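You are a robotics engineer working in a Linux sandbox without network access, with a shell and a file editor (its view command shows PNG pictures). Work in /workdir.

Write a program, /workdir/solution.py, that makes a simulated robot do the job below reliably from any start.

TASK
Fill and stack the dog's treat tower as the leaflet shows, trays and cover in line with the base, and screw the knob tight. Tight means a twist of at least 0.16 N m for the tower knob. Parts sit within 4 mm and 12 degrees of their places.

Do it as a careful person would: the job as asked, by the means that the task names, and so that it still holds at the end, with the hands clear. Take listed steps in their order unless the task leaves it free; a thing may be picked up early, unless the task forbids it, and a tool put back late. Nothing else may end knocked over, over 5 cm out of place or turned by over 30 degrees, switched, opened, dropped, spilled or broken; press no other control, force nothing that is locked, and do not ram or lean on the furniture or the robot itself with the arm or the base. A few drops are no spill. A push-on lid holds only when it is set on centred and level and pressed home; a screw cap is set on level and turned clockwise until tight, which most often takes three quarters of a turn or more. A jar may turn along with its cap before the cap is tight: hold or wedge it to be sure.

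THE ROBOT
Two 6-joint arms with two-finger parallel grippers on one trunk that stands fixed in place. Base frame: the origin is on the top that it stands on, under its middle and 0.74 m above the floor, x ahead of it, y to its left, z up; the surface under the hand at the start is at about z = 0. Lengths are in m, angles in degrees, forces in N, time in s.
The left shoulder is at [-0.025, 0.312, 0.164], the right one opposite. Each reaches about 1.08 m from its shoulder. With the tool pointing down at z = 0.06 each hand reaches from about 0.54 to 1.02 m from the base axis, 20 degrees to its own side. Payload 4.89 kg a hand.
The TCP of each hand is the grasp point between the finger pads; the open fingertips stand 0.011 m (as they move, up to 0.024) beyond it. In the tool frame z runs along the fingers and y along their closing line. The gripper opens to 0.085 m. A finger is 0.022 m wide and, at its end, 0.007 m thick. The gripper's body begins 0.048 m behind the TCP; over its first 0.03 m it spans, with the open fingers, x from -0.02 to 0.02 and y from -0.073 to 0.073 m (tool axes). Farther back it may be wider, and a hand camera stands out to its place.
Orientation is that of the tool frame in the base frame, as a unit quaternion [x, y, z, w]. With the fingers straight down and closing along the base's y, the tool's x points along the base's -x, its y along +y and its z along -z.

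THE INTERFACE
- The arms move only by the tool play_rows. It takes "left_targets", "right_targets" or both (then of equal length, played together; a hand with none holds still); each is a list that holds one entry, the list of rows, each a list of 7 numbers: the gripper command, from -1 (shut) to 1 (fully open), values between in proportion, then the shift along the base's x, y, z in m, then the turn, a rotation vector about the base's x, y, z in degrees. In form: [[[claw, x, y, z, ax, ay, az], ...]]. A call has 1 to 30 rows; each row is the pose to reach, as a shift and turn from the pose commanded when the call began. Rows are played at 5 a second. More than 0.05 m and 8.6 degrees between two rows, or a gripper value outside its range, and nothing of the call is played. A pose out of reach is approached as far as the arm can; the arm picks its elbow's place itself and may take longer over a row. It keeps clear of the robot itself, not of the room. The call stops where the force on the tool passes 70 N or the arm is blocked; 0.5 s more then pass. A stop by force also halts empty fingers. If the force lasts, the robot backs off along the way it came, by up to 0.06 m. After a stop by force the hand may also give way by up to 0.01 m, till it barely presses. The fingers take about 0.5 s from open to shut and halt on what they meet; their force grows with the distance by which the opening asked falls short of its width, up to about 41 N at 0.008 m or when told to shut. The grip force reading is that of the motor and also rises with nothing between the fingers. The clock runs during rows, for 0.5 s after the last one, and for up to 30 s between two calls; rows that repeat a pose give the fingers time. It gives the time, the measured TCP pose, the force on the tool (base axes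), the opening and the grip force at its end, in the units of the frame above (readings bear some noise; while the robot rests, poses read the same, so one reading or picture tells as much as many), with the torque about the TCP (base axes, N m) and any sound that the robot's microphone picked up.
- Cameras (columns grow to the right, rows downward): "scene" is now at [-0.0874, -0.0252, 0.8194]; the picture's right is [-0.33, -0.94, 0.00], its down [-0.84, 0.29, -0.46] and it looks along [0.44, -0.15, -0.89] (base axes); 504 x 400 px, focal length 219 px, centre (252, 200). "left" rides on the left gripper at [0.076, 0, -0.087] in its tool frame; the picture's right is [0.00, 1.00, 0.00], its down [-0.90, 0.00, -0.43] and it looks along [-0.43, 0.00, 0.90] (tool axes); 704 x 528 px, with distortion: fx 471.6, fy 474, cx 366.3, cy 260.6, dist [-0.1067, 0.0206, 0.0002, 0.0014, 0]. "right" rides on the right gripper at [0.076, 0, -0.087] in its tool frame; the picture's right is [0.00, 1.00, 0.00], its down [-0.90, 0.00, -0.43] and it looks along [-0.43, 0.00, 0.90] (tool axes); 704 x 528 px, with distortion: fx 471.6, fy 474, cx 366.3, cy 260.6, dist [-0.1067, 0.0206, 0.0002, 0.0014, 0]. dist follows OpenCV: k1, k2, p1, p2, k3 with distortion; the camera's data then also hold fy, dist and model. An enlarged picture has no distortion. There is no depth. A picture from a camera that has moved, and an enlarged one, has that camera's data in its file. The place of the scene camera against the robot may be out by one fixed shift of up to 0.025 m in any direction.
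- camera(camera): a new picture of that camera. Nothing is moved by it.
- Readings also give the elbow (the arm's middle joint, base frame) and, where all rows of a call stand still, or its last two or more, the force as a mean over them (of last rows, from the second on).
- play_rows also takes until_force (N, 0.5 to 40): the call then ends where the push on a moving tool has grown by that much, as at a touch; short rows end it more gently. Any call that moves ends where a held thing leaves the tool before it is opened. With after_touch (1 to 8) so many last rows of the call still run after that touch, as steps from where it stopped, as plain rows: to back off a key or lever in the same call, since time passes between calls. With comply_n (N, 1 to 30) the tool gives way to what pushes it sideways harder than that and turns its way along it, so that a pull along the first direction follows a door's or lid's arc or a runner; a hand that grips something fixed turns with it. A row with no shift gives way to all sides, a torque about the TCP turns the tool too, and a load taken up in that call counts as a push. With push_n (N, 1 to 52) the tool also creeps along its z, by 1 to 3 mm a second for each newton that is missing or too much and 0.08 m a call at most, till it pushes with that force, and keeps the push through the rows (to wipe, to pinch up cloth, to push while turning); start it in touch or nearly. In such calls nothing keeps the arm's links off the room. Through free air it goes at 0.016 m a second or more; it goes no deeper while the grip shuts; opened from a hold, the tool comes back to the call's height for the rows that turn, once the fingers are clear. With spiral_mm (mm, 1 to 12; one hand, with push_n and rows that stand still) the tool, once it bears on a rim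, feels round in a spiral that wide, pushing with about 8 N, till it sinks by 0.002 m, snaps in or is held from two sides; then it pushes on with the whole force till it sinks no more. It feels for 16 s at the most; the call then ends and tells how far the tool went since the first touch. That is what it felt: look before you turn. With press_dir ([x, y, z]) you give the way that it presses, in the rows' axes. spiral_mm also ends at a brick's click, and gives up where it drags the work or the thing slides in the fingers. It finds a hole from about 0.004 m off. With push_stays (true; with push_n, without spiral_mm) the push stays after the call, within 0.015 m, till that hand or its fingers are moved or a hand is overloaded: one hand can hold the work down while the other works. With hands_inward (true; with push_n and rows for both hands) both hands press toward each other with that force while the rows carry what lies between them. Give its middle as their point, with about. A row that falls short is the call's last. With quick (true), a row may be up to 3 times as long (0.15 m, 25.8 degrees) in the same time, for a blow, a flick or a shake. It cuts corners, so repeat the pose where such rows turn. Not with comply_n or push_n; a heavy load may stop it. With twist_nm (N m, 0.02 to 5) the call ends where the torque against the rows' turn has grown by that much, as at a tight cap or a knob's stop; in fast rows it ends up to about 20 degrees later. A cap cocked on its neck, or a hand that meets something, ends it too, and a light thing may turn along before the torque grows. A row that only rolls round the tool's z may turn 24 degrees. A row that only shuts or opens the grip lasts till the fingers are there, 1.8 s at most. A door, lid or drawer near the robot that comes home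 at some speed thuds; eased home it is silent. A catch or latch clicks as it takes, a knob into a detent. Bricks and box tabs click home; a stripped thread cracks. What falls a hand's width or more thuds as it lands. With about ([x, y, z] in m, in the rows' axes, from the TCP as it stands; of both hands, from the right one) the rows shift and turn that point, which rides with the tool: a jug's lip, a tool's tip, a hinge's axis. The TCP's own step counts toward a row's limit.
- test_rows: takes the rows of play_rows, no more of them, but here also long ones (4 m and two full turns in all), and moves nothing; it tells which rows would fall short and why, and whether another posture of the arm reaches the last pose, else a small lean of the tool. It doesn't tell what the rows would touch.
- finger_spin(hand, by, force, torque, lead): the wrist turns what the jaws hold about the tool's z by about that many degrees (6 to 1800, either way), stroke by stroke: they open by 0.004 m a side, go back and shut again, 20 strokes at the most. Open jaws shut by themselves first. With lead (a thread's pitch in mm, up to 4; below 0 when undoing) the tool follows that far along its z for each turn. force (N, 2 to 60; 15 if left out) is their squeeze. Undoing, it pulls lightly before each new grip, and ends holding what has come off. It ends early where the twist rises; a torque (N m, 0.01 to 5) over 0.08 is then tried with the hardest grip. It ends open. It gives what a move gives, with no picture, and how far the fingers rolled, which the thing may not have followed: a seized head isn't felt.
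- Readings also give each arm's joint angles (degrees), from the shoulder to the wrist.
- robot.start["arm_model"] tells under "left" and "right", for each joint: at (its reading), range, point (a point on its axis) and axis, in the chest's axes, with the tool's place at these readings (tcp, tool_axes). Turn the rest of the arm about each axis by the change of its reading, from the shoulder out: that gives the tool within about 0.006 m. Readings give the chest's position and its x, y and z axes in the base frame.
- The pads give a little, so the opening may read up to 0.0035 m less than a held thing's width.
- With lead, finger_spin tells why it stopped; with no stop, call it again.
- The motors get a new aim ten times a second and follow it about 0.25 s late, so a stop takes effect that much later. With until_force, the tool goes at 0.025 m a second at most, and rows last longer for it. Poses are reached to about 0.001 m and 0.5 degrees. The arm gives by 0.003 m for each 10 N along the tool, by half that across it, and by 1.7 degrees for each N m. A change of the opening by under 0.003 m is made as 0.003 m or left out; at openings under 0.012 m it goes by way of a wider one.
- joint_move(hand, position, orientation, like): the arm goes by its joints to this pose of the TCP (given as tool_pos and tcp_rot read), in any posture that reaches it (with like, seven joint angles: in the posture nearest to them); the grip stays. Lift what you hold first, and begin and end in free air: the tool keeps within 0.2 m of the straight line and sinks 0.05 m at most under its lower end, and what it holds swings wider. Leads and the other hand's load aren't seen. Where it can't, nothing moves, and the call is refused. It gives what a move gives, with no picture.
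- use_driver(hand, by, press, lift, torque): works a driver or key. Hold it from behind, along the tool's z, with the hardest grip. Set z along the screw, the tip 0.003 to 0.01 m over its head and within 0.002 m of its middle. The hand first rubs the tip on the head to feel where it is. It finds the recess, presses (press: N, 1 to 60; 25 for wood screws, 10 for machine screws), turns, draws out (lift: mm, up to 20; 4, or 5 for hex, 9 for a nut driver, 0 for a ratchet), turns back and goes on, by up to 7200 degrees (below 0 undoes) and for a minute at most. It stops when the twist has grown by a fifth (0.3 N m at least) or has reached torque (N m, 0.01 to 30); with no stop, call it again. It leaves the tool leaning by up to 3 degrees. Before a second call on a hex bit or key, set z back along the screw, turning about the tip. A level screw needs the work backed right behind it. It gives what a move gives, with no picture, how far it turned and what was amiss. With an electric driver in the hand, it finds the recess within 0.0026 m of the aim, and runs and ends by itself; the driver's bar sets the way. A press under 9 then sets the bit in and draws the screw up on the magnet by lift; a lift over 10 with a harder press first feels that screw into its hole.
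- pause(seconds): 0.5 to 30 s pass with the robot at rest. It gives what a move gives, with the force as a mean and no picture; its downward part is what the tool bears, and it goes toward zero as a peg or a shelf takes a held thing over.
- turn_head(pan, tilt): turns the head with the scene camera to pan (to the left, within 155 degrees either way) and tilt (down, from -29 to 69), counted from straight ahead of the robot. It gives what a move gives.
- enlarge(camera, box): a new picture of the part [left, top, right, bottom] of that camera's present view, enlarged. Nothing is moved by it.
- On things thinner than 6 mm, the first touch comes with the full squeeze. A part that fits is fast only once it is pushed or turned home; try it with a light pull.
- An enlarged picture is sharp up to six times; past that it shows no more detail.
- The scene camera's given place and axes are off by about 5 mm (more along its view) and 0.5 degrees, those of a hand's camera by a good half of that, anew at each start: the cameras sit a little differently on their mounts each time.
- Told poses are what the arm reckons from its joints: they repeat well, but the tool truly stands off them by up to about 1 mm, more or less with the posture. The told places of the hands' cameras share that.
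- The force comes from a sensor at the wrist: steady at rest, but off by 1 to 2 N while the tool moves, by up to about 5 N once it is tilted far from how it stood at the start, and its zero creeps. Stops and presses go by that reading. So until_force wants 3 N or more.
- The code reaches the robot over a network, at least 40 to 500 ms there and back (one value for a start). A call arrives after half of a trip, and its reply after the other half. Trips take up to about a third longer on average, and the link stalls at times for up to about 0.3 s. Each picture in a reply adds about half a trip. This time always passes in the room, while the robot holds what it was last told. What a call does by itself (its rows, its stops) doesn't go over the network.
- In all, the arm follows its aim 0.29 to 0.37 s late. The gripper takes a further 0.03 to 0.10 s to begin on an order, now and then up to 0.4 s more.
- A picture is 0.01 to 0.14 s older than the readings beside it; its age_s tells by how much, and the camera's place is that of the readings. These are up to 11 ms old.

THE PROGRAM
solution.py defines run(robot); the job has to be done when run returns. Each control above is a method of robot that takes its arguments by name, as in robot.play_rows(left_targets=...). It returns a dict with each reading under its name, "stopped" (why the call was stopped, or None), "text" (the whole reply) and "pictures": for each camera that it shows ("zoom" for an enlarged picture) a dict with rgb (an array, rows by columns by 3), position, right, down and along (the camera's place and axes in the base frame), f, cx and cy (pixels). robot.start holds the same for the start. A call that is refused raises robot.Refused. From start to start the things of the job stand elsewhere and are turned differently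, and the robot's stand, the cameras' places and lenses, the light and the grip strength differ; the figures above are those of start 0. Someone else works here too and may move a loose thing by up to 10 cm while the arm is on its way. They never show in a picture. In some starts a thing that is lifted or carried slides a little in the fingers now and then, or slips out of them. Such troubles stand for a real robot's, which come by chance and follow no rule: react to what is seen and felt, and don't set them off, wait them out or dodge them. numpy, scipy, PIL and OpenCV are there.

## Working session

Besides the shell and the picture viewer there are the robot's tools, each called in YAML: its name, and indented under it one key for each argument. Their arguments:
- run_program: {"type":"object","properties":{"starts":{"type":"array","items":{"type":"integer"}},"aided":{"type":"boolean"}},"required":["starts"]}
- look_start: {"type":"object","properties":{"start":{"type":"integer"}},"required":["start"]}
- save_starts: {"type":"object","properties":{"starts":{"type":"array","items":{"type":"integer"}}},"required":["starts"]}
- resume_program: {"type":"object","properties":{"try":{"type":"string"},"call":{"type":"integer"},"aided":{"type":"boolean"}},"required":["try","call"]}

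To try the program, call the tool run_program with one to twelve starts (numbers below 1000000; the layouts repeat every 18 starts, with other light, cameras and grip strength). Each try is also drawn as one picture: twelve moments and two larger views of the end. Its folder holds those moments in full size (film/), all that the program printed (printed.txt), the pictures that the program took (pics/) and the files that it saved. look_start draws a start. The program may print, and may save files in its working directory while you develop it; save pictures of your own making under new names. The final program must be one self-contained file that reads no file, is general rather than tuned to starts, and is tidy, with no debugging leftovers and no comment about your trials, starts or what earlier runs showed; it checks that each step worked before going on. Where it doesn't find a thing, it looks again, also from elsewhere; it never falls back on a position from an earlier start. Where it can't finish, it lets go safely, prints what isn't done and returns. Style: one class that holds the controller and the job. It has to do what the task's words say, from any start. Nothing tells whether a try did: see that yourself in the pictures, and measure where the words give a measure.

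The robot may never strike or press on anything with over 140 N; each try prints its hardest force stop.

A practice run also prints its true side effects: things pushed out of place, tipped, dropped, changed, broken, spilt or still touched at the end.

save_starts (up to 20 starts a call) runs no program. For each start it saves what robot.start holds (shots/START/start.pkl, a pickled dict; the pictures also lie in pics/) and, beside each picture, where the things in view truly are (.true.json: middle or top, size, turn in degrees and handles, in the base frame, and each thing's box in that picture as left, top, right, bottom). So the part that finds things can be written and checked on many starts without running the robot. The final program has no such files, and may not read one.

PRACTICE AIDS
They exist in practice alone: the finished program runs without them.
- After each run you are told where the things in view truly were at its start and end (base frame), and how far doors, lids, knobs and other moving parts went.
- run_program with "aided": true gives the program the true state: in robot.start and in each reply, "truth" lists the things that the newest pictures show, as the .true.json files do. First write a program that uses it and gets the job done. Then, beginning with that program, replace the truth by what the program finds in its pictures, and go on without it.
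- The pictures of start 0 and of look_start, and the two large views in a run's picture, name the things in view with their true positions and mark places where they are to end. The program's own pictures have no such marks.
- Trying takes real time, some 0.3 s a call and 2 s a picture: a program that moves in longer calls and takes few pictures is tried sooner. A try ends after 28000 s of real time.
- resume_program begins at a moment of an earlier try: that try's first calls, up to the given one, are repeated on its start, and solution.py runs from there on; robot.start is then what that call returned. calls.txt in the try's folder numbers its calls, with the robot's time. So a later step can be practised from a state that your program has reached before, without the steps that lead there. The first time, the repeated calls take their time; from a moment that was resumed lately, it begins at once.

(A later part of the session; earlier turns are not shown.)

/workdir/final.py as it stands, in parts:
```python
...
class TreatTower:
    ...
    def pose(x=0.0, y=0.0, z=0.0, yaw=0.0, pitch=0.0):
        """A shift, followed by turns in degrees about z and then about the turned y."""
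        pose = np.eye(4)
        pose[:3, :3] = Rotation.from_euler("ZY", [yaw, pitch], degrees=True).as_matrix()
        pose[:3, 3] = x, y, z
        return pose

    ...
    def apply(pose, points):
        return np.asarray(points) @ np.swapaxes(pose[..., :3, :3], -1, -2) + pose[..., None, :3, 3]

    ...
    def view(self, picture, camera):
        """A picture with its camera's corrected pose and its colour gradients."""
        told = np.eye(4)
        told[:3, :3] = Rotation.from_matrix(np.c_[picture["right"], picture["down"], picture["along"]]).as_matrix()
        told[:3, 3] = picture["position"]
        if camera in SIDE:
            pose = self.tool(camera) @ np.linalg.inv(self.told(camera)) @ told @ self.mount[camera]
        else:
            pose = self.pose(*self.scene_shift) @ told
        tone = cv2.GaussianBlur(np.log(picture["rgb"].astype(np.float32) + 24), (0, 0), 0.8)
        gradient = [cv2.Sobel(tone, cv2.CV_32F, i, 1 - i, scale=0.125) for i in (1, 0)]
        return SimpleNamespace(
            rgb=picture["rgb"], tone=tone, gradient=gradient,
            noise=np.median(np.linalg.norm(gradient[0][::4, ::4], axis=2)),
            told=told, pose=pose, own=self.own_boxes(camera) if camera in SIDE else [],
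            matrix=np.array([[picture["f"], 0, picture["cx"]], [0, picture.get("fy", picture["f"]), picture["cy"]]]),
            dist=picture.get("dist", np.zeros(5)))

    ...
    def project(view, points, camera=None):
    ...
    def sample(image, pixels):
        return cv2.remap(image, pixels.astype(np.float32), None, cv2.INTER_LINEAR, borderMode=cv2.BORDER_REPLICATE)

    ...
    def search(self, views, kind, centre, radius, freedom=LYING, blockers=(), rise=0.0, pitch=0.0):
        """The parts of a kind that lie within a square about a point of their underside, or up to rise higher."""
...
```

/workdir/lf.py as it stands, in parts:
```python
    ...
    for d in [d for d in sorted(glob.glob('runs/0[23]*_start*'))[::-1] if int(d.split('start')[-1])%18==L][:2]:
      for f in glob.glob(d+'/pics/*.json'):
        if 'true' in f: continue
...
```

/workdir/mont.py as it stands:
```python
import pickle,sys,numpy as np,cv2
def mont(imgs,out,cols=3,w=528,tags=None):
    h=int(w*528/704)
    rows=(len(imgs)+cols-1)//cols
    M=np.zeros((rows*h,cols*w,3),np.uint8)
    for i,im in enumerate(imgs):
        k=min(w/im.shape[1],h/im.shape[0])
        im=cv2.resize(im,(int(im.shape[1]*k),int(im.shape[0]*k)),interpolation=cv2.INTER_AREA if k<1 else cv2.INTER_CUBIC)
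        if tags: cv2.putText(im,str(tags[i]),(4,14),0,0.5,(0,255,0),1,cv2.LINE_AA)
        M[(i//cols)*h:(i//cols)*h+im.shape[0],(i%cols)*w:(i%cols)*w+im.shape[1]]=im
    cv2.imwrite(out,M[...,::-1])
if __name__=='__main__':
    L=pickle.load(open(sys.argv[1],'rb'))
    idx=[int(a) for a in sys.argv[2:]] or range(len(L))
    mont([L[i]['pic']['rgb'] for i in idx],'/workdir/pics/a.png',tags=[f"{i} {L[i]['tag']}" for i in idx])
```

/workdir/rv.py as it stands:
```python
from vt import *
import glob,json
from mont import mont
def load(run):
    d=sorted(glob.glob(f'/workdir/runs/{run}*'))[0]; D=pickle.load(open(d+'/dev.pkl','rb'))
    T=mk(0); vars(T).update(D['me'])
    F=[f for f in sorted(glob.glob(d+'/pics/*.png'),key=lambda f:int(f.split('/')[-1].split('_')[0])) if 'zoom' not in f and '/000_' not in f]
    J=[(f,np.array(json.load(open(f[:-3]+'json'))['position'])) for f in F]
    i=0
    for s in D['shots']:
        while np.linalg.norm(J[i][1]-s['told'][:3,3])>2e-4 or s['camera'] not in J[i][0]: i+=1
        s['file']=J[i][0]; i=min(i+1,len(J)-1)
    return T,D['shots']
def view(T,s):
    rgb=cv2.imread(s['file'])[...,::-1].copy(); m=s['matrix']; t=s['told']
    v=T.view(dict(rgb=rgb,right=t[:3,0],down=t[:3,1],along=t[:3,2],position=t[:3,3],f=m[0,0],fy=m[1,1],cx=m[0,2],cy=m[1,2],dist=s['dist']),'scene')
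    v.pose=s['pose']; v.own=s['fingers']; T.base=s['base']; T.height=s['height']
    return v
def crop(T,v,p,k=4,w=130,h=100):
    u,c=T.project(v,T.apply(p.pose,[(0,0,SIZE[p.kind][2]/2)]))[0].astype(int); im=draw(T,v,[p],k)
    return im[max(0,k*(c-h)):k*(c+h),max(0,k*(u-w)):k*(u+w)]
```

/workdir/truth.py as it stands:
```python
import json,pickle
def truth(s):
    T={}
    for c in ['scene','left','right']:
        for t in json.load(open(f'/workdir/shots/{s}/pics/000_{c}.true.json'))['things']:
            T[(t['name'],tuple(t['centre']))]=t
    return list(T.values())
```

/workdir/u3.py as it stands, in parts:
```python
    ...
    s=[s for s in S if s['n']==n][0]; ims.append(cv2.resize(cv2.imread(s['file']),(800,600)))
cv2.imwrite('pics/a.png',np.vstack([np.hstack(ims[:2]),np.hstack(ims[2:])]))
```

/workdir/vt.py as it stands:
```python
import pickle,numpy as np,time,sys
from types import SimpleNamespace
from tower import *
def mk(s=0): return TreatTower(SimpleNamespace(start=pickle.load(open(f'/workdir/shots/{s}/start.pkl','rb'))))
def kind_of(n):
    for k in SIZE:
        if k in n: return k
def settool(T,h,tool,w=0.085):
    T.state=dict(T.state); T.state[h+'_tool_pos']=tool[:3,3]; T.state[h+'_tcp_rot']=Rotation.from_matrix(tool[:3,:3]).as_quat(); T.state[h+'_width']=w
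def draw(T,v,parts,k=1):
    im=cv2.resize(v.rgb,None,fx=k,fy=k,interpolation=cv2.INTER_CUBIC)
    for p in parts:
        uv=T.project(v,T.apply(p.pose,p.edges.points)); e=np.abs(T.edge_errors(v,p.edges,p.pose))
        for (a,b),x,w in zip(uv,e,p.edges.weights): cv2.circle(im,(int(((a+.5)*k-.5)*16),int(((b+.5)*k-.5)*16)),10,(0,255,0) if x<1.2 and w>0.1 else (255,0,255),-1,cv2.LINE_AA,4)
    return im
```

run_program:
  starts: [200,201,202,203,204,205,206,207,208,209,210,211]

```text
start 200: the program ran to its end; ended at 915 s after 401 calls; force stops 0; side effects: none; picture: runs/044_start200/film.png
truly, at the start (base frame, m): tower base middle [0.322, -0.061, 0.077], turned -92.0 degrees; blue swing tray middle [0.349, -0.324, 0.012], turned -84.0 degrees; beige bone treat middle [0.667, -0.289, 0.008], turned 164.0 degrees; beige bone treat middle [0.48, -0.081, 0.008], turned 25.0 degrees; yellow swing tray middle [0.102, 0.201, 0.012], turned -107.0 degrees; red bone treat middle [0.082, -0.184, 0.008], turned 104.0 degrees; red bone treat middle [0.536, -0.239, 0.008], turned 10.0 degrees; purple swing tray middle [0.261, -0.344, 0.012], turned -92.0 degrees; green bone treat middle [0.155, -0.188, 0.008], turned 141.0 degrees; green bone treat middle [0.442, -0.235, 0.008], turned -115.0 degrees; teal swing tray middle [0.317, 0.233, 0.012], turned -107.0 degrees; brown bone treat middle [0.473, -0.168, 0.008], turned -109.0 degrees; brown bone treat middle [0.396, -0.534, 0.008], turned 62.0 degrees; orange tower cover middle [0.436, 0.222, 0.006], turned -97.0 degrees; thick washer middle [0.18, 0.014, 0.005], turned 122.0 degrees; tower knob middle [0.488, 0.022, 0.014], turned -149.0 degrees
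truly, at the end (base frame, m): tower base middle [0.321, -0.061, 0.077], turned -92.0 degrees; blue swing tray middle [0.322, -0.062, 0.036], turned -92.0 degrees; yellow swing tray middle [0.321, -0.061, 0.059], turned -92.0 degrees; purple swing tray middle [0.321, -0.062, 0.082], turned -91.0 degrees; teal swing tray middle [0.321, -0.061, 0.105], turned -92.0 degrees; brown bone treat middle [0.32, -0.12, 0.105], turned -90.0 degrees; brown bone treat middle [0.323, -0.003, 0.105], turned 88.0 degrees; orange tower cover middle [0.322, -0.061, 0.122], turned -92.0 degrees; thick washer middle [0.322, -0.062, 0.133], turned 121.0 degrees; tower knob middle [0.321, -0.061, 0.153], turned -136.0 degrees
The tower is filled and stacked, and its knob is tight.

start 201: the program ran to its end; ended at 1197 s after 491 calls; force stops 0; side effects: none; picture: runs/044_start201/film.png
truly, at the start (base frame, m): tower base middle [0.184, -0.122, 0.077], turned 171.0 degrees; blue swing tray middle [0.342, -0.469, 0.012], turned -94.0 degrees; beige bone treat middle [0.169, -0.303, 0.008], turned 9.0 degrees; beige bone treat middle [0.364, -0.301, 0.008], turned -14.0 degrees; yellow swing tray middle [0.143, 0.091, 0.012], turned -87.0 degrees; red bone treat middle [0.462, -0.13, 0.008], turned -5.0 degrees; red bone treat middle [0.508, -0.455, 0.008], turned 87.0 degrees; purple swing tray middle [0.244, -0.428, 0.012], turned -88.0 degrees; green bone treat middle [0.448, -0.325, 0.008], turned -179.0 degrees; green bone treat middle [0.365, -0.18, 0.008], turned 89.0 degrees; teal swing tray middle [0.331, 0.117, 0.012], turned -96.0 degrees; brown bone treat middle [0.415, -0.475, 0.008], turned -116.0 degrees; brown bone treat middle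 [0.509, -0.571, 0.008], turned 86.0 degrees; orange tower cover middle [0.471, 0.144, 0.006], turned -97.0 degrees; thick washer middle [0.425, -0.018, 0.005], turned 43.0 degrees; tower knob middle [0.388, -0.097, 0.014], turned 116.0 degrees
truly, at the end (base frame, m): tower base middle [0.184, -0.123, 0.077], turned 171.0 degrees; blue swing tray middle [0.184, -0.123, 0.036], turned -9.0 degrees; yellow swing tray middle [0.184, -0.123, 0.059], turned -9.0 degrees; purple swing tray middle [0.184, -0.123, 0.082], turned -8.0 degrees; green bone treat middle [0.244, -0.131, 0.082], turned 172.0 degrees; teal swing tray middle [0.184, -0.123, 0.105], turned -8.0 degrees; orange tower cover middle [0.184, -0.123, 0.122], turned -8.0 degrees; thick washer middle [0.184, -0.123, 0.133], turned 49.0 degrees; tower knob middle [0.184, -0.123, 0.153], turned 126.0 degrees
The tower is filled and stacked, and its knob is tight.

start 202: the program ran to its end; ended at 1256 s after 524 calls; force stops 0; side effects: none; picture: runs/044_start202/film.png
truly, at the start (base frame, m): tower base middle [0.34, 0.05, 0.077], turned -98.0 degrees; blue swing tray middle [0.396, -0.229, 0.012], turned -69.0 degrees; beige bone treat middle [0.517, 0.014, 0.008], turned -61.0 degrees; beige bone treat middle [0.275, 0.231, 0.008], turned 179.0 degrees; yellow swing tray middle [0.098, 0.174, 0.012], turned 78.0 degrees; red bone treat middle [0.507, -0.069, 0.008], turned -38.0 degrees; red bone treat middle [0.59, -0.244, 0.008], turned 21.0 degrees; purple swing tray middle [0.229, -0.229, 0.012], turned -116.0 degrees; green bone treat middle [0.579, -0.124, 0.008], turned 175.0 degrees; green bone treat middle [0.483, -0.387, 0.008], turned 136.0 degrees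; teal swing tray middle [0.252, 0.368, 0.012], turned -89.0 degrees; brown bone treat middle [0.624, -0.183, 0.008], turned 16.0 degrees; brown bone treat middle [0.409, -0.401, 0.008], turned 27.0 degrees; orange tower cover middle [0.473, 0.295, 0.006], turned -128.0 degrees; thick washer middle [0.223, 0.143, 0.005], turned -75.0 degrees; tower knob middle [0.188, -0.03, 0.014], turned 44.0 degrees
truly, at the end (base frame, m): tower base middle [0.34, 0.051, 0.077], turned -98.0 degrees; blue swing tray middle [0.34, 0.051, 0.036], turned -98.0 degrees; yellow swing tray middle [0.34, 0.051, 0.059], turned 83.0 degrees; purple swing tray middle [0.34, 0.051, 0.082], turned -99.0 degrees; teal swing tray middle [0.34, 0.051, 0.105], turned -99.0 degrees; orange tower cover middle [0.34, 0.051, 0.122], turned -98.0 degrees; thick washer middle [0.34, 0.051, 0.133], turned -82.0 degrees; tower knob middle [0.34, 0.051, 0.153], turned 9.0 degrees
The tower is filled and stacked, and its knob is tight.

start 203: the program ran to its end; ended at 1158 s after 491 calls; force stops 0; side effects: none; picture: runs/044_start203/film.png
truly, at the start (base frame, m): tower base middle [0.258, 0.083, 0.077], turned -91.0 degrees; blue swing tray middle [0.309, -0.239, 0.012], turned -95.0 degrees; beige bone treat middle [0.577, -0.191, 0.008], turned 97.0 degrees; beige bone treat middle [0.456, -0.2, 0.008], turned 44.0 degrees; yellow swing tray middle [0.029, 0.23, 0.012], turned -22.0 degrees; red bone treat middle [0.529, -0.298, 0.008], turned -84.0 degrees; red bone treat middle [0.435, -0.273, 0.008], turned 4.0 degrees; purple swing tray middle [0.216, -0.164, 0.012], turned -90.0 degrees; green bone treat middle [0.049, -0.103, 0.008], turned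 -164.0 degrees; green bone treat middle [0.144, -0.049, 0.008], turned 99.0 degrees; teal swing tray middle [0.3, 0.424, 0.012], turned -99.0 degrees; brown bone treat middle [0.425, -0.338, 0.008], turned 51.0 degrees; brown bone treat middle [0.418, 0.127, 0.008], turned -58.0 degrees; orange tower cover middle [0.507, 0.437, 0.006], turned 148.0 degrees; thick washer middle [0.327, 0.267, 0.005], turned 69.0 degrees; tower knob middle [0.139, 0.085, 0.014], turned -101.0 degrees
truly, at the end (base frame, m): tower base middle [0.257, 0.084, 0.077], turned -91.0 degrees; blue swing tray middle [0.258, 0.084, 0.036], turned -91.0 degrees; yellow swing tray middle [0.258, 0.084, 0.059], turned -91.0 degrees; purple swing tray middle [0.258, 0.084, 0.082], turned -91.0 degrees; teal swing tray middle [0.258, 0.084, 0.105], turned -91.0 degrees; orange tower cover middle [0.258, 0.083, 0.122], turned 89.0 degrees; thick washer middle [0.258, 0.084, 0.133], turned 69.0 degrees; tower knob middle [0.257, 0.084, 0.153], turned -91.0 degrees
The tower is filled and stacked, and its knob is tight.

start 204: the program ran to its end; ended at 1054 s after 453 calls; force stops 0; side effects: none; picture: runs/044_start204/film.png
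truly, at the start (base frame, m): tower base middle [0.209, 0.004, 0.077], turned 11.0 degrees; blue swing tray middle [0.434, -0.263, 0.012], turned -69.0 degrees; beige bone treat middle [0.454, -0.466, 0.008], turned 163.0 degrees; beige bone treat middle [0.12, -0.249, 0.008], turned 96.0 degrees; yellow swing tray middle [0.18, 0.265, 0.012], turned -92.0 degrees; red bone treat middle [0.171, -0.134, 0.008], turned 141.0 degrees; red bone treat middle [0.293, -0.487, 0.008], turned -128.0 degrees; purple swing tray middle [0.294, -0.289, 0.012], turned -99.0 degrees; green bone treat middle [0.644, -0.369, 0.008], turned -3.0 degrees; green bone treat middle [0.175, -0.231, 0.008], turned -85.0 degrees; teal swing tray middle [0.358, 0.22, 0.012], turned -73.0 degrees; brown bone treat middle [0.465, -0.08, 0.008], turned -35.0 degrees; brown bone treat middle [0.271, -0.135, 0.008], turned -89.0 degrees; orange tower cover middle [0.568, 0.198, 0.006], turned 17.0 degrees; thick washer middle [0.387, 0.027, 0.005], turned 103.0 degrees; tower knob middle [0.451, 0.023, 0.014], turned -76.0 degrees
truly, at the end (base frame, m): tower base middle [0.208, 0.004, 0.077], turned 11.0 degrees; blue swing tray middle [0.208, 0.004, 0.036], turned -169.0 degrees; yellow swing tray middle [0.208, 0.004, 0.059], turned 10.0 degrees; purple swing tray middle [0.208, 0.004, 0.082], turned -169.0 degrees; teal swing tray middle [0.208, 0.004, 0.105], turned -167.0 degrees; orange tower cover middle [0.208, 0.004, 0.122], turned 10.0 degrees; thick washer middle [0.208, 0.004, 0.133], turned 100.0 degrees; tower knob middle [0.208, 0.004, 0.153], turned -80.0 degrees
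The tower is filled and stacked, and its knob is tight.

start 205: the program ran to its end; ended at 1096 s after 484 calls; force stops 0; side effects: none; picture: runs/044_start205/film.png
truly, at the start (base frame, m): tower base middle [0.333, 0.122, 0.077], turned -92.0 degrees; blue swing tray middle [0.371, -0.152, 0.012], turned -82.0 degrees; beige bone treat middle [0.222, 0.065, 0.008], turned -90.0 degrees; beige bone treat middle [0.161, -0.039, 0.008], turned -121.0 degrees; yellow swing tray middle [0.183, 0.301, 0.012], turned 68.0 degrees; red bone treat middle [0.286, -0.222, 0.008], turned -121.0 degrees; red bone treat middle [0.572, -0.09, 0.008], turned 85.0 degrees; purple swing tray middle [0.486, -0.308, 0.012], turned -3.0 degrees; green bone treat middle [0.459, -0.166, 0.008], turned 21.0 degrees; green bone treat middle [0.468, -0.225, 0.008], turned -140.0 degrees; teal swing tray middle [0.339, 0.38, 0.012], turned -85.0 degrees; brown bone treat middle [0.266, -0.108, 0.008], turned 24.0 degrees; brown bone treat middle [0.492, 0.056, 0.008], turned -36.0 degrees; orange tower cover middle [0.566, 0.47, 0.006], turned -172.0 degrees; thick washer middle [0.465, 0.242, 0.005], turned -180.0 degrees; tower knob middle [0.522, 0.135, 0.014], turned -68.0 degrees
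truly, at the end (base frame, m): tower base middle [0.333, 0.123, 0.077], turned -92.0 degrees; blue swing tray middle [0.334, 0.123, 0.036], turned -91.0 degrees; yellow swing tray middle [0.333, 0.123, 0.059], turned 89.0 degrees; purple swing tray middle [0.333, 0.123, 0.082], turned 89.0 degrees; teal swing tray middle [0.333, 0.123, 0.105], turned -91.0 degrees; orange tower cover middle [0.333, 0.123, 0.122], turned -91.0 degrees; thick washer middle [0.334, 0.123, 0.133], turned -168.0 degrees; tower knob middle [0.333, 0.123, 0.153], turned -46.0 degrees
The tower is filled and stacked, and its knob is tight.

start 206: the program ran to its end; ended at 1160 s after 492 calls; force stops 0; side effects: none; picture: runs/044_start206/film.png
truly, at the start (base frame, m): tower base middle [0.312, -0.121, 0.077], turned -85.0 degrees; blue swing tray middle [0.341, -0.432, 0.012], turned -77.0 degrees; beige bone treat middle [0.456, -0.489, 0.008], turned -178.0 degrees; beige bone treat middle [0.49, -0.07, 0.008], turned 94.0 degrees; yellow swing tray middle [0.104, 0.164, 0.012], turned -72.0 degrees; red bone treat middle [0.559, -0.634, 0.008], turned 45.0 degrees; red bone treat middle [0.347, -0.287, 0.008], turned -168.0 degrees; purple swing tray middle [0.184, -0.533, 0.012], turned 74.0 degrees; green bone treat middle [0.606, -0.507, 0.008], turned -180.0 degrees; green bone treat middle [0.464, -0.427, 0.008], turned -175.0 degrees; teal swing tray middle [0.279, 0.13, 0.012], turned -79.0 degrees; brown bone treat middle [0.455, -0.546, 0.008], turned -41.0 degrees; brown bone treat middle [0.208, -0.321, 0.008], turned 109.0 degrees; orange tower cover middle [0.453, 0.253, 0.006], turned -145.0 degrees; thick washer middle [0.431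, -0.076, 0.005], turned 173.0 degrees; tower knob middle [0.453, -0.142, 0.014], turned -69.0 degrees
truly, at the end (base frame, m): tower base middle [0.311, -0.12, 0.077], turned -85.0 degrees; blue swing tray middle [0.312, -0.12, 0.036], turned -85.0 degrees; yellow swing tray middle [0.312, -0.12, 0.059], turned -85.0 degrees; purple swing tray middle [0.311, -0.121, 0.082], turned 97.0 degrees; teal swing tray middle [0.311, -0.12, 0.105], turned -85.0 degrees; orange tower cover middle [0.312, -0.12, 0.122], turned -86.0 degrees; thick washer middle [0.312, -0.121, 0.133], turned 134.0 degrees; tower knob middle [0.311, -0.12, 0.153], turned -85.0 degrees
The tower is filled and stacked, and its knob is tight.

start 207: the program ran to its end; ended at 1109 s after 412 calls; force stops 0; side effects: none; picture: runs/044_start207/film.png
truly, at the start (base frame, m): tower base middle [0.296, 0.036, 0.077], turned -82.0 degrees; blue swing tray middle [0.353, -0.215, 0.012], turned 98.0 degrees; beige bone treat middle [0.447, -0.407, 0.008], turned -153.0 degrees; beige bone treat middle [0.135, -0.123, 0.008], turned 91.0 degrees; yellow swing tray middle [0.12, 0.021, 0.012], turned 88.0 degrees; red bone treat middle [0.256, -0.42, 0.008], turned -102.0 degrees; purple swing tray middle [0.262, -0.239, 0.012], turned -90.0 degrees; green bone treat middle [0.44, -0.342, 0.008], turned 131.0 degrees; green bone treat middle [0.445, 0.182, 0.008], turned 1.0 degrees; teal swing tray middle [0.283, 0.26, 0.012], turned 4.0 degrees; brown bone treat middle [0.605, -0.17, 0.008], turned -11.0 degrees; brown bone treat middle [0.515, -0.181, 0.008], turned 150.0 degrees; orange tower cover middle [0.439, 0.334, 0.006], turned -87.0 degrees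; thick washer middle [0.14, 0.332, 0.005], turned -2.0 degrees; tower knob middle [0.429, -0.029, 0.014], turned -107.0 degrees; leaflet middle [0.637, 0.138, 0.133], turned -100.0 degrees
truly, at the end (base frame, m): tower base middle [0.295, 0.037, 0.077], turned -82.0 degrees; blue swing tray middle [0.296, 0.037, 0.036], turned 98.0 degrees; yellow swing tray middle [0.295, 0.037, 0.059], turned 98.0 degrees; purple swing tray middle [0.296, 0.037, 0.082], turned -82.0 degrees; teal swing tray middle [0.296, 0.037, 0.105], turned -82.0 degrees; orange tower cover middle [0.296, 0.037, 0.122], turned -82.0 degrees; thick washer middle [0.295, 0.037, 0.133], turned -39.0 degrees; tower knob middle [0.295, 0.037, 0.153], turned -127.0 degrees
The tower is filled and stacked, and its knob is tight.

start 208: the program ran to its end; ended at 1066 s after 412 calls; force stops 0; side effects: none; picture: runs/044_start208/film.png
truly, at the start (base frame, m): tower base middle [0.219, -0.095, 0.077], turned -166.0 degrees; blue swing tray middle [0.438, -0.332, 0.012], turned -98.0 degrees; beige bone treat middle [0.344, -0.593, 0.008], turned 49.0 degrees; beige bone treat middle [0.522, -0.078, 0.008], turned 178.0 degrees; yellow swing tray middle [0.124, 0.171, 0.012], turned -90.0 degrees; red bone treat middle [0.453, -0.154, 0.008], turned -66.0 degrees; red bone treat middle [0.467, -0.538, 0.008], turned -65.0 degrees; purple swing tray middle [0.218, -0.448, 0.012], turned -108.0 degrees; green bone treat middle [0.585, -0.566, 0.008], turned 32.0 degrees; green bone treat middle [0.525, -0.206, 0.008], turned -66.0 degrees; teal swing tray middle [0.292, 0.119, 0.012], turned -83.0 degrees; brown bone treat middle [0.309, -0.253, 0.008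], turned 37.0 degrees; brown bone treat middle [0.525, -0.433, 0.008], turned 178.0 degrees; orange tower cover middle [0.484, 0.216, 0.006], turned -40.0 degrees; thick washer middle [0.438, -0.07, 0.005], turned -179.0 degrees; tower knob middle [0.237, -0.257, 0.014], turned -52.0 degrees
truly, at the end (base frame, m): tower base middle [0.219, -0.095, 0.077], turned -166.0 degrees; blue swing tray middle [0.219, -0.095, 0.036], turned -166.0 degrees; yellow swing tray middle [0.219, -0.095, 0.059], turned -166.0 degrees; purple swing tray middle [0.218, -0.094, 0.082], turned -166.0 degrees; teal swing tray middle [0.219, -0.094, 0.105], turned 13.0 degrees; orange tower cover middle [0.218, -0.095, 0.122], turned 13.0 degrees; thick washer middle [0.219, -0.094, 0.133], turned 179.0 degrees; tower knob middle [0.219, -0.095, 0.153], turned -30.0 degrees
The tower is filled and stacked, and its knob is tight.

start 209: the program ran to its end; ended at 1037 s after 404 calls; force stops 0; side effects: none; picture: runs/044_start209/film.png
truly, at the start (base frame, m): tower base middle [0.185, 0.103, 0.077], turned -180.0 degrees; blue swing tray middle [0.382, -0.204, 0.012], turned -85.0 degrees; beige bone treat middle [0.65, -0.225, 0.008], turned -117.0 degrees; beige bone treat middle [0.441, 0.249, 0.008], turned 70.0 degrees; yellow swing tray middle [0.19, 0.298, 0.012], turned -166.0 degrees; red bone treat middle [0.472, -0.198, 0.008], turned -166.0 degrees; red bone treat middle [0.411, -0.383, 0.008], turned 19.0 degrees; purple swing tray middle [0.268, -0.254, 0.012], turned -89.0 degrees; green bone treat middle [0.115, -0.26, 0.008], turned 159.0 degrees; green bone treat middle [0.491, -0.063, 0.008], turned 83.0 degrees; teal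 swing tray middle [0.356, 0.333, 0.012], turned -87.0 degrees; brown bone treat middle [0.663, -0.311, 0.008], turned 120.0 degrees; brown bone treat middle [0.236, -0.051, 0.008], turned -131.0 degrees; orange tower cover middle [0.511, 0.42, 0.006], turned -155.0 degrees; thick washer middle [0.3, -0.007, 0.005], turned 168.0 degrees; tower knob middle [0.419, -0.049, 0.014], turned -139.0 degrees
truly, at the end (base frame, m): tower base middle [0.184, 0.103, 0.077], turned -180.0 degrees; blue swing tray middle [0.183, 0.104, 0.036], turned -180.0 degrees; yellow swing tray middle [0.184, 0.104, 0.059], turned -180.0 degrees; purple swing tray middle [0.184, 0.104, 0.082], turned 1.0 degrees; teal swing tray middle [0.184, 0.104, 0.105], turned 180.0 degrees; orange tower cover middle [0.184, 0.104, 0.122], turned 180.0 degrees; thick washer middle [0.184, 0.103, 0.133], turned 168.0 degrees; tower knob middle [0.184, 0.103, 0.153], turned -134.0 degrees
The tower is filled and stacked, and its knob is tight.

start 210: the program ran to its end; ended at 1040 s after 410 calls; force stops 0; side effects: none; picture: runs/044_start210/film.png
truly, at the start (base frame, m): tower base middle [0.246, 0.156, 0.077], turned -128.0 degrees; blue swing tray middle [0.399, -0.16, 0.012], turned -90.0 degrees; beige bone treat middle [0.599, -0.267, 0.008], turned 98.0 degrees; beige bone treat middle [0.263, -0.022, 0.008], turned 96.0 degrees; yellow swing tray middle [0.201, 0.461, 0.012], turned 103.0 degrees; red bone treat middle [0.495, -0.265, 0.008], turned -57.0 degrees; red bone treat middle [0.35, -0.318, 0.008], turned 7.0 degrees; purple swing tray middle [0.199, -0.211, 0.012], turned 36.0 degrees; green bone treat middle [0.506, -0.013, 0.008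], turned 65.0 degrees; green bone treat middle [0.421, 0.011, 0.008], turned 3.0 degrees; teal swing tray middle [0.335, 0.45, 0.012], turned -104.0 degrees; brown bone treat middle [0.563, -0.113, 0.008], turned 69.0 degrees; brown bone treat middle [0.542, -0.192, 0.008], turned 34.0 degrees; orange tower cover middle [0.494, 0.413, 0.006], turned -91.0 degrees; thick washer middle [0.491, 0.144, 0.005], turned -6.0 degrees; tower knob middle [0.323, -0.067, 0.014], turned 163.0 degrees
truly, at the end (base frame, m): tower base middle [0.246, 0.156, 0.077], turned -128.0 degrees; blue swing tray middle [0.246, 0.157, 0.036], turned -128.0 degrees; yellow swing tray middle [0.245, 0.156, 0.059], turned -128.0 degrees; purple swing tray middle [0.246, 0.156, 0.082], turned 52.0 degrees; teal swing tray middle [0.246, 0.156, 0.105], turned -127.0 degrees; orange tower cover middle [0.245, 0.156, 0.122], turned -127.0 degrees; thick washer middle [0.246, 0.156, 0.133], turned -15.0 degrees; tower knob middle [0.246, 0.156, 0.153], turned 142.0 degrees
The tower is filled and stacked, and its knob is tight.

start 211: the program ran to its end; ended at 1034 s after 408 calls; force stops 0; side effects: none; picture: runs/044_start211/film.png
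truly, at the start (base frame, m): tower base middle [0.316, -0.051, 0.077], turned -97.0 degrees; blue swing tray middle [0.36, -0.34, 0.012], turned -93.0 degrees; beige bone treat middle [0.47, -0.214, 0.008], turned 68.0 degrees; beige bone treat middle [0.443, -0.12, 0.008], turned 24.0 degrees; yellow swing tray middle [0.145, 0.197, 0.012], turned -162.0 degrees; red bone treat middle [0.456, -0.047, 0.008], turned -31.0 degrees; red bone treat middle [0.415, -0.49, 0.008], turned -115.0 degrees; purple swing tray middle [0.116, -0.185, 0.012], turned 117.0 degrees; green bone treat middle [0.46, -0.317, 0.008], turned 96.0 degrees; green bone treat middle [0.53, -0.344, 0.008], turned -177.0 degrees; teal swing tray middle [0.326, 0.337, 0.012], turned 94.0 degrees; brown bone treat middle [0.481, -0.43, 0.008], turned -147.0 degrees; brown bone treat middle [0.62, -0.398, 0.008], turned 115.0 degrees; orange tower cover middle [0.455, 0.204, 0.006], turned 76.0 degrees; thick washer middle [0.487, 0.027, 0.005], turned -153.0 degrees; tower knob middle [0.259, -0.249, 0.014], turned 26.0 degrees
truly, at the end (base frame, m): tower base middle [0.315, -0.05, 0.077], turned -98.0 degrees; blue swing tray middle [0.315, -0.05, 0.036], turned -98.0 degrees; yellow swing tray middle [0.316, -0.05, 0.059], turned -98.0 degrees; purple swing tray middle [0.316, -0.05, 0.082], turned 83.0 degrees; teal swing tray middle [0.316, -0.05, 0.105], turned 82.0 degrees; orange tower cover middle [0.315, -0.05, 0.122], turned 82.0 degrees; thick washer middle [0.315, -0.05, 0.133], turned -145.0 degrees; tower knob middle [0.315, -0.05, 0.153], turned 38.0 degrees
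The tower is filled and stacked, and its knob is tight.
```

```bash
cd /workdir; cp final.py final_044.py; head -c 600 runs/044_start200/pics/$(ls runs/044_start200/pics | grep right.json | tail -1); echo; cat > tv.py <<'E'
"""top views of the tower after each release, for unaided runs; base pose fitted from the layout's truth"""
from rv import *
import sys
from truth import truth
T=mk(0); rows=[]
for d in sorted(glob.glob(f'runs/{sys.argv[1]}_start*')):
    s=int(d.split('start')[1]); b=[t for t in truth(s%18) if 'base' in t['name']][0]; B=T.pose(*b['centre'][:2],0,b['yaw'])
    F=sorted((f for f in glob.glob(d+'/pics/*.json') if re.search('_(left|right)',f) and 'true' not in f),key=lambda f:int(f.split('/')[-1].split('_')[0])) if (re:=__import__('re')) else 0
    ims=[]
    for f in F:
        J=json.load(open(f)); R=np.c_[J['right'],J['down'],J['along']]; p=np.array(J['position'])
        M=np.c_[[0,1,0],[-.903,0,-.43],[-.43,0,.903]]; Rt=R@M.T; tcp=p-Rt@[.076,0,-.087]
        if abs(tcp[2]-.223)<.0035 and np.linalg.norm(tcp[:2]-B[:2,3])<.13 and int(f.split('/')[-1].split('_')[0])>70:
            rgb=cv2.imread(f[:-4]+'png')[...,::-1].copy(); v=T.view(dict(J,rgb=rgb),'scene')
            z=min(.047+.023*(len(ims)//3),.116)
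            g=np.stack(np.broadcast_arrays(np.arange(-.11,.11,.0008),np.arange(-.036,.036,.0008)[:,None],z),-1)
            ims.append(T.sample(rgb,T.project(v,T.apply(B,g.reshape(-1,3)).reshape(g.shape))))
    print(s,len(ims)); keep=[im for i,im in enumerate(ims[:12]) if i%3]
    row=np.hstack(keep); cv2.putText(row,str(s),(2,14),0,.5,(255,255,255),2); rows.append(row)
cv2.imwrite('pics/a.png',np.vstack(rows)[...,::-1])
E
python3 tv.py 044 | tr '\n' ';'
```

```text
{"position": [0.2443, -0.0563, 0.3101], "right": [0.0764, 0.9971, -0.005], "down": [0.8999, -0.0668, 0.4309], "along": [0.4293, -0.0374, -0.9024], "f": 471.6, "cx": 366.3, "cy": 260.6, "fy": 474.0, "dist": [-0.1067, 0.0206, 0.0002, 0.0014, 0], "model": "radial", "age_s": 0.029}
200 19;201 18;202 19;203 18;204 18;205 18;206 19;207 19;208 18;209 18;210 18;211 19;
```

View /workdir/pics/a.png

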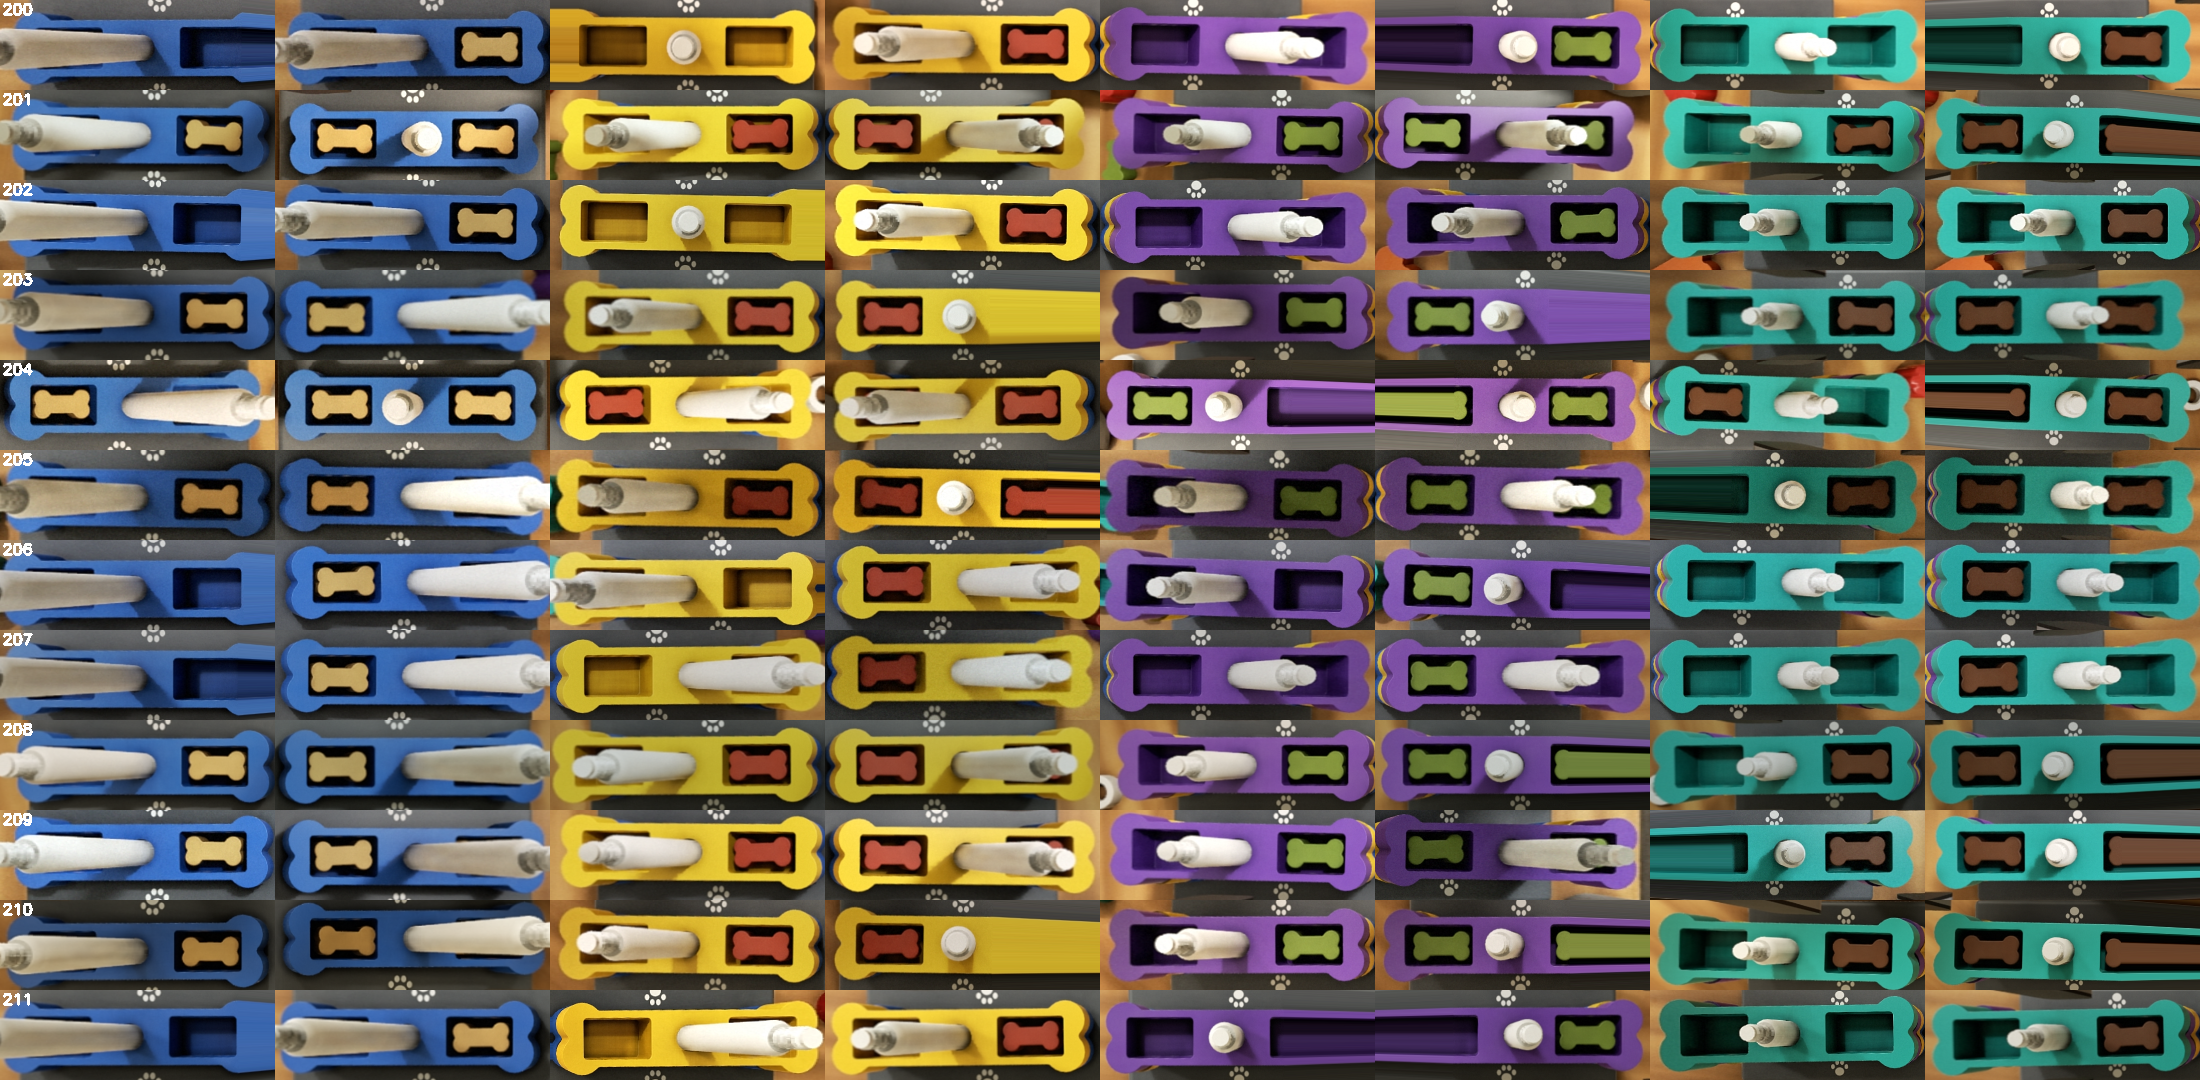

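```bash
cd /workdir; sed -i "s/split('_')\[0\])>70:/split('_')[0])>int(sys.argv[2]):/" tv.py; python3 tv.py 044 100 | tr '\n' ';'; for s in 200 201 202 203 204 205 206 207 208 209 210 211; do echo -n "$s: "; grep -c "turn_head\|enlarge" runs/044_start$s/calls.txt; done | tr '\n' ' '; sed -n 1,3p runs/044_start201/calls.txt; grep -v "camera$\|enlarge$\|play_rows$" runs/044_start201/calls.txt | head
```

```text
200 18;201 18;202 18;203 18;204 18;205 18;206 18;207 18;208 18;209 18;210 18;211 18;200: 31 201: 61 202: 76 203: 61 204: 46 205: 61 206: 61 207: 31 208: 31 209: 31 210: 31 211: 31 1 1.3 s turn_head
2 3.1 s play_rows
3 5.2 s play_rows
1 1.3 s turn_head
458 1012.1 s finger_spin
464 1092.5 s finger_spin
470 1163.4 s finger_spin
```

View /workdir/pics/a.png

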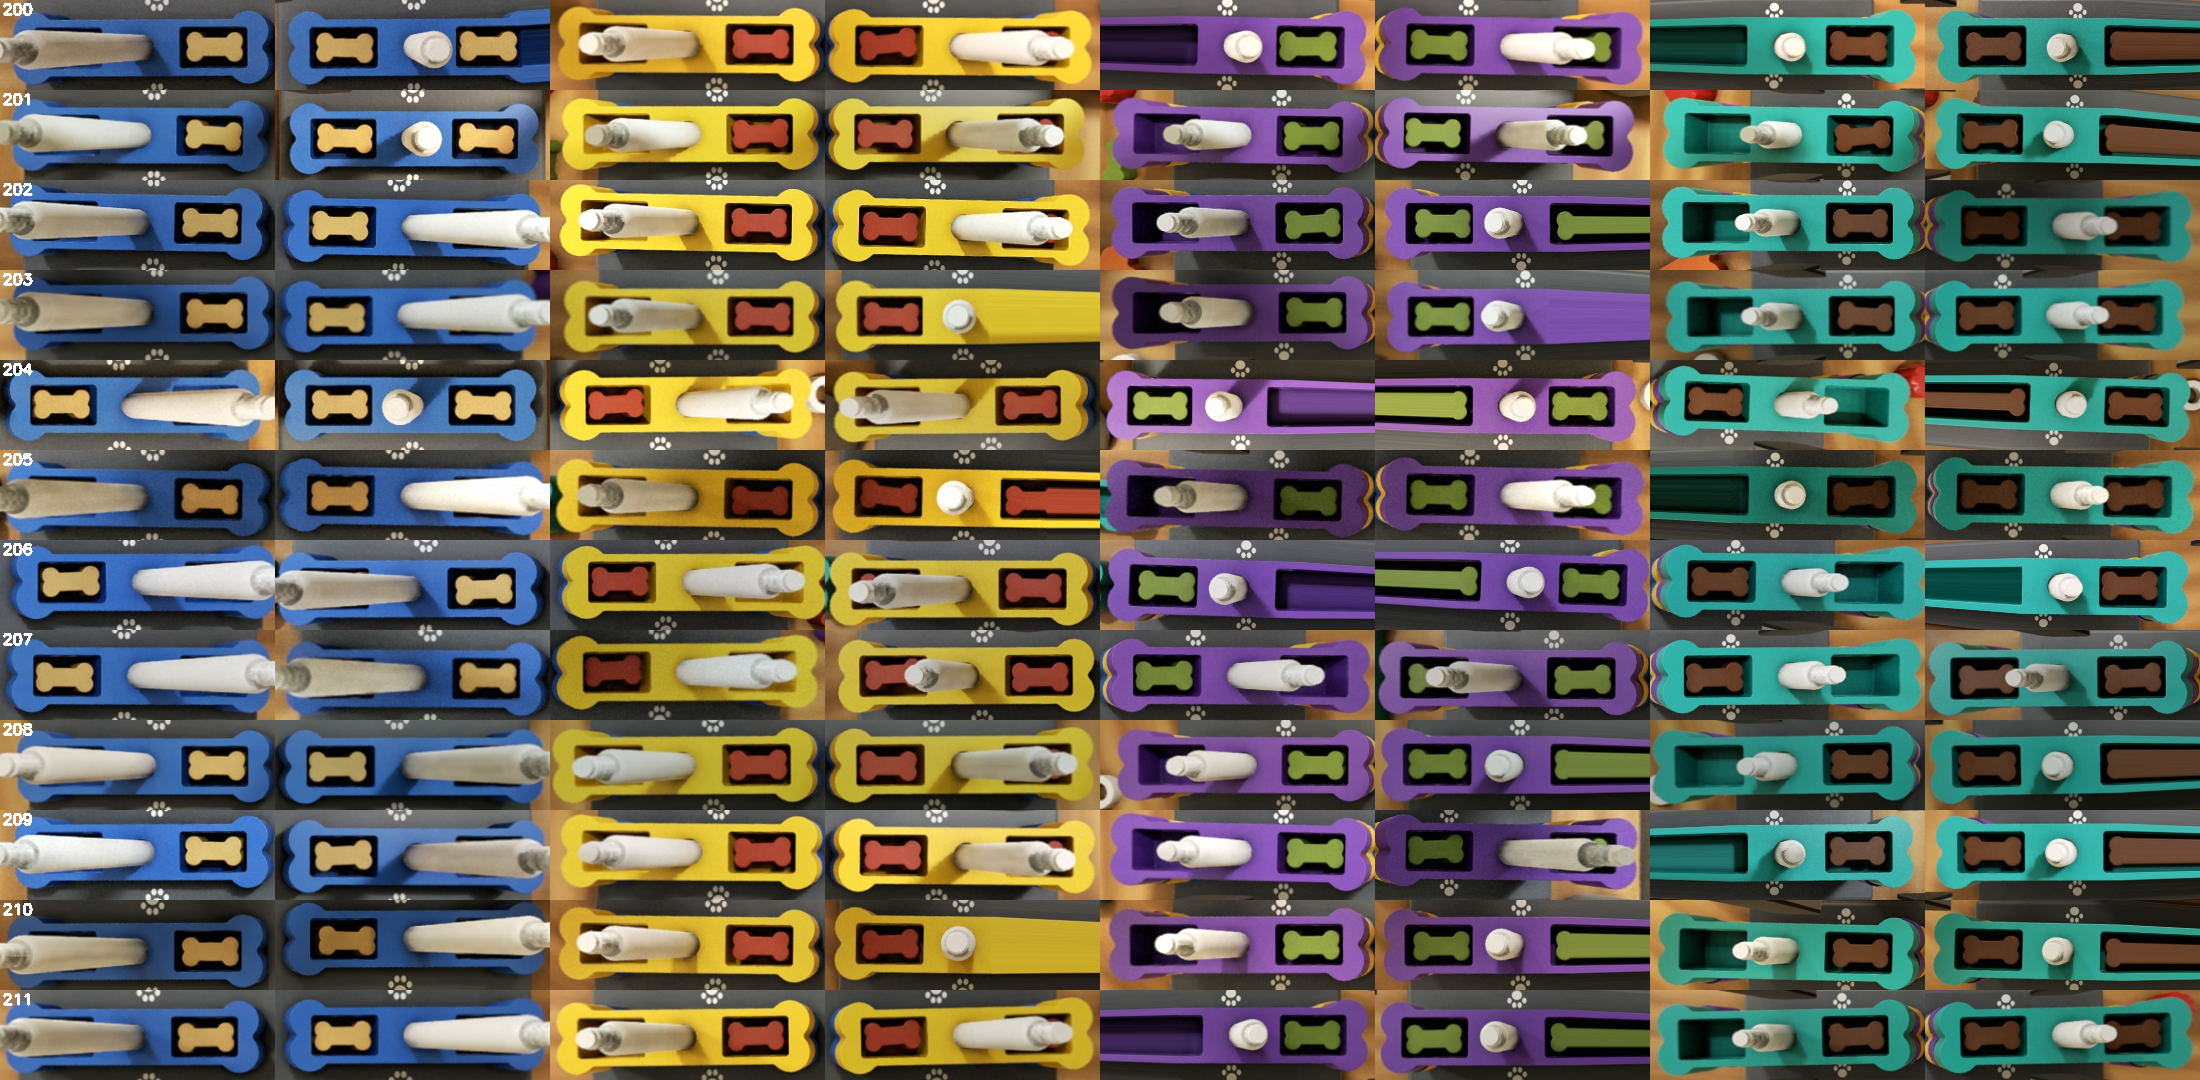

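```bash
cd /workdir; cat > tr.py <<'E'
"""the hand pictures before each retry of an unaided run"""
from rv import *
import sys,re
tiles=[]
for d in sorted(glob.glob(f'runs/{sys.argv[1]}_start*')):
    s=int(d.split('start')[1])
    F=sorted((f for f in glob.glob(d+'/pics/*.json') if 'true' not in f and 'zoom' not in f),key=lambda f:int(f.split('/')[-1].split('_')[0]))
    def tcp(f):
        J=json.load(open(f)); R=np.c_[J['right'],J['down'],J['along']]
        return np.array(J['position'])-R@np.c_[[0,1,0],[-.903,0,-.43],[-.43,0,.903]].T@[.076,0,-.087]
    sc=[i for i,f in enumerate(F) if 'scene' in f and '/000' not in f][2:]
    for i in sc:
        j=i-1
        while tcp(F[j])[2]>.21 and (abs(tcp(F[j])[2]-.27)<.004 or abs(tcp(F[j])[2]-.213)<.004 or abs(tcp(F[j])[2]-.217)<.003): j-=1
        ims=[]
        for f in (F[j-1],F[j]):
            im=cv2.resize(cv2.imread(f[:-4]+'png'),(320,240)); cv2.putText(im,f"{s} {f.split('/')[-1][:-5]} z{tcp(f)[2]:.3f}",(2,16),0,.55,(0,255,255),2); ims.append(im)
        tiles.append(np.hstack(ims))
tiles+=[tiles[0]*0]*(-len(tiles)%3)
cv2.imwrite('pics/a.png',np.vstack([np.hstack(tiles[i:i+3]) for i in range(0,len(tiles),3)]))
E
python3 tr.py 044
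```

```text
(no output)
```

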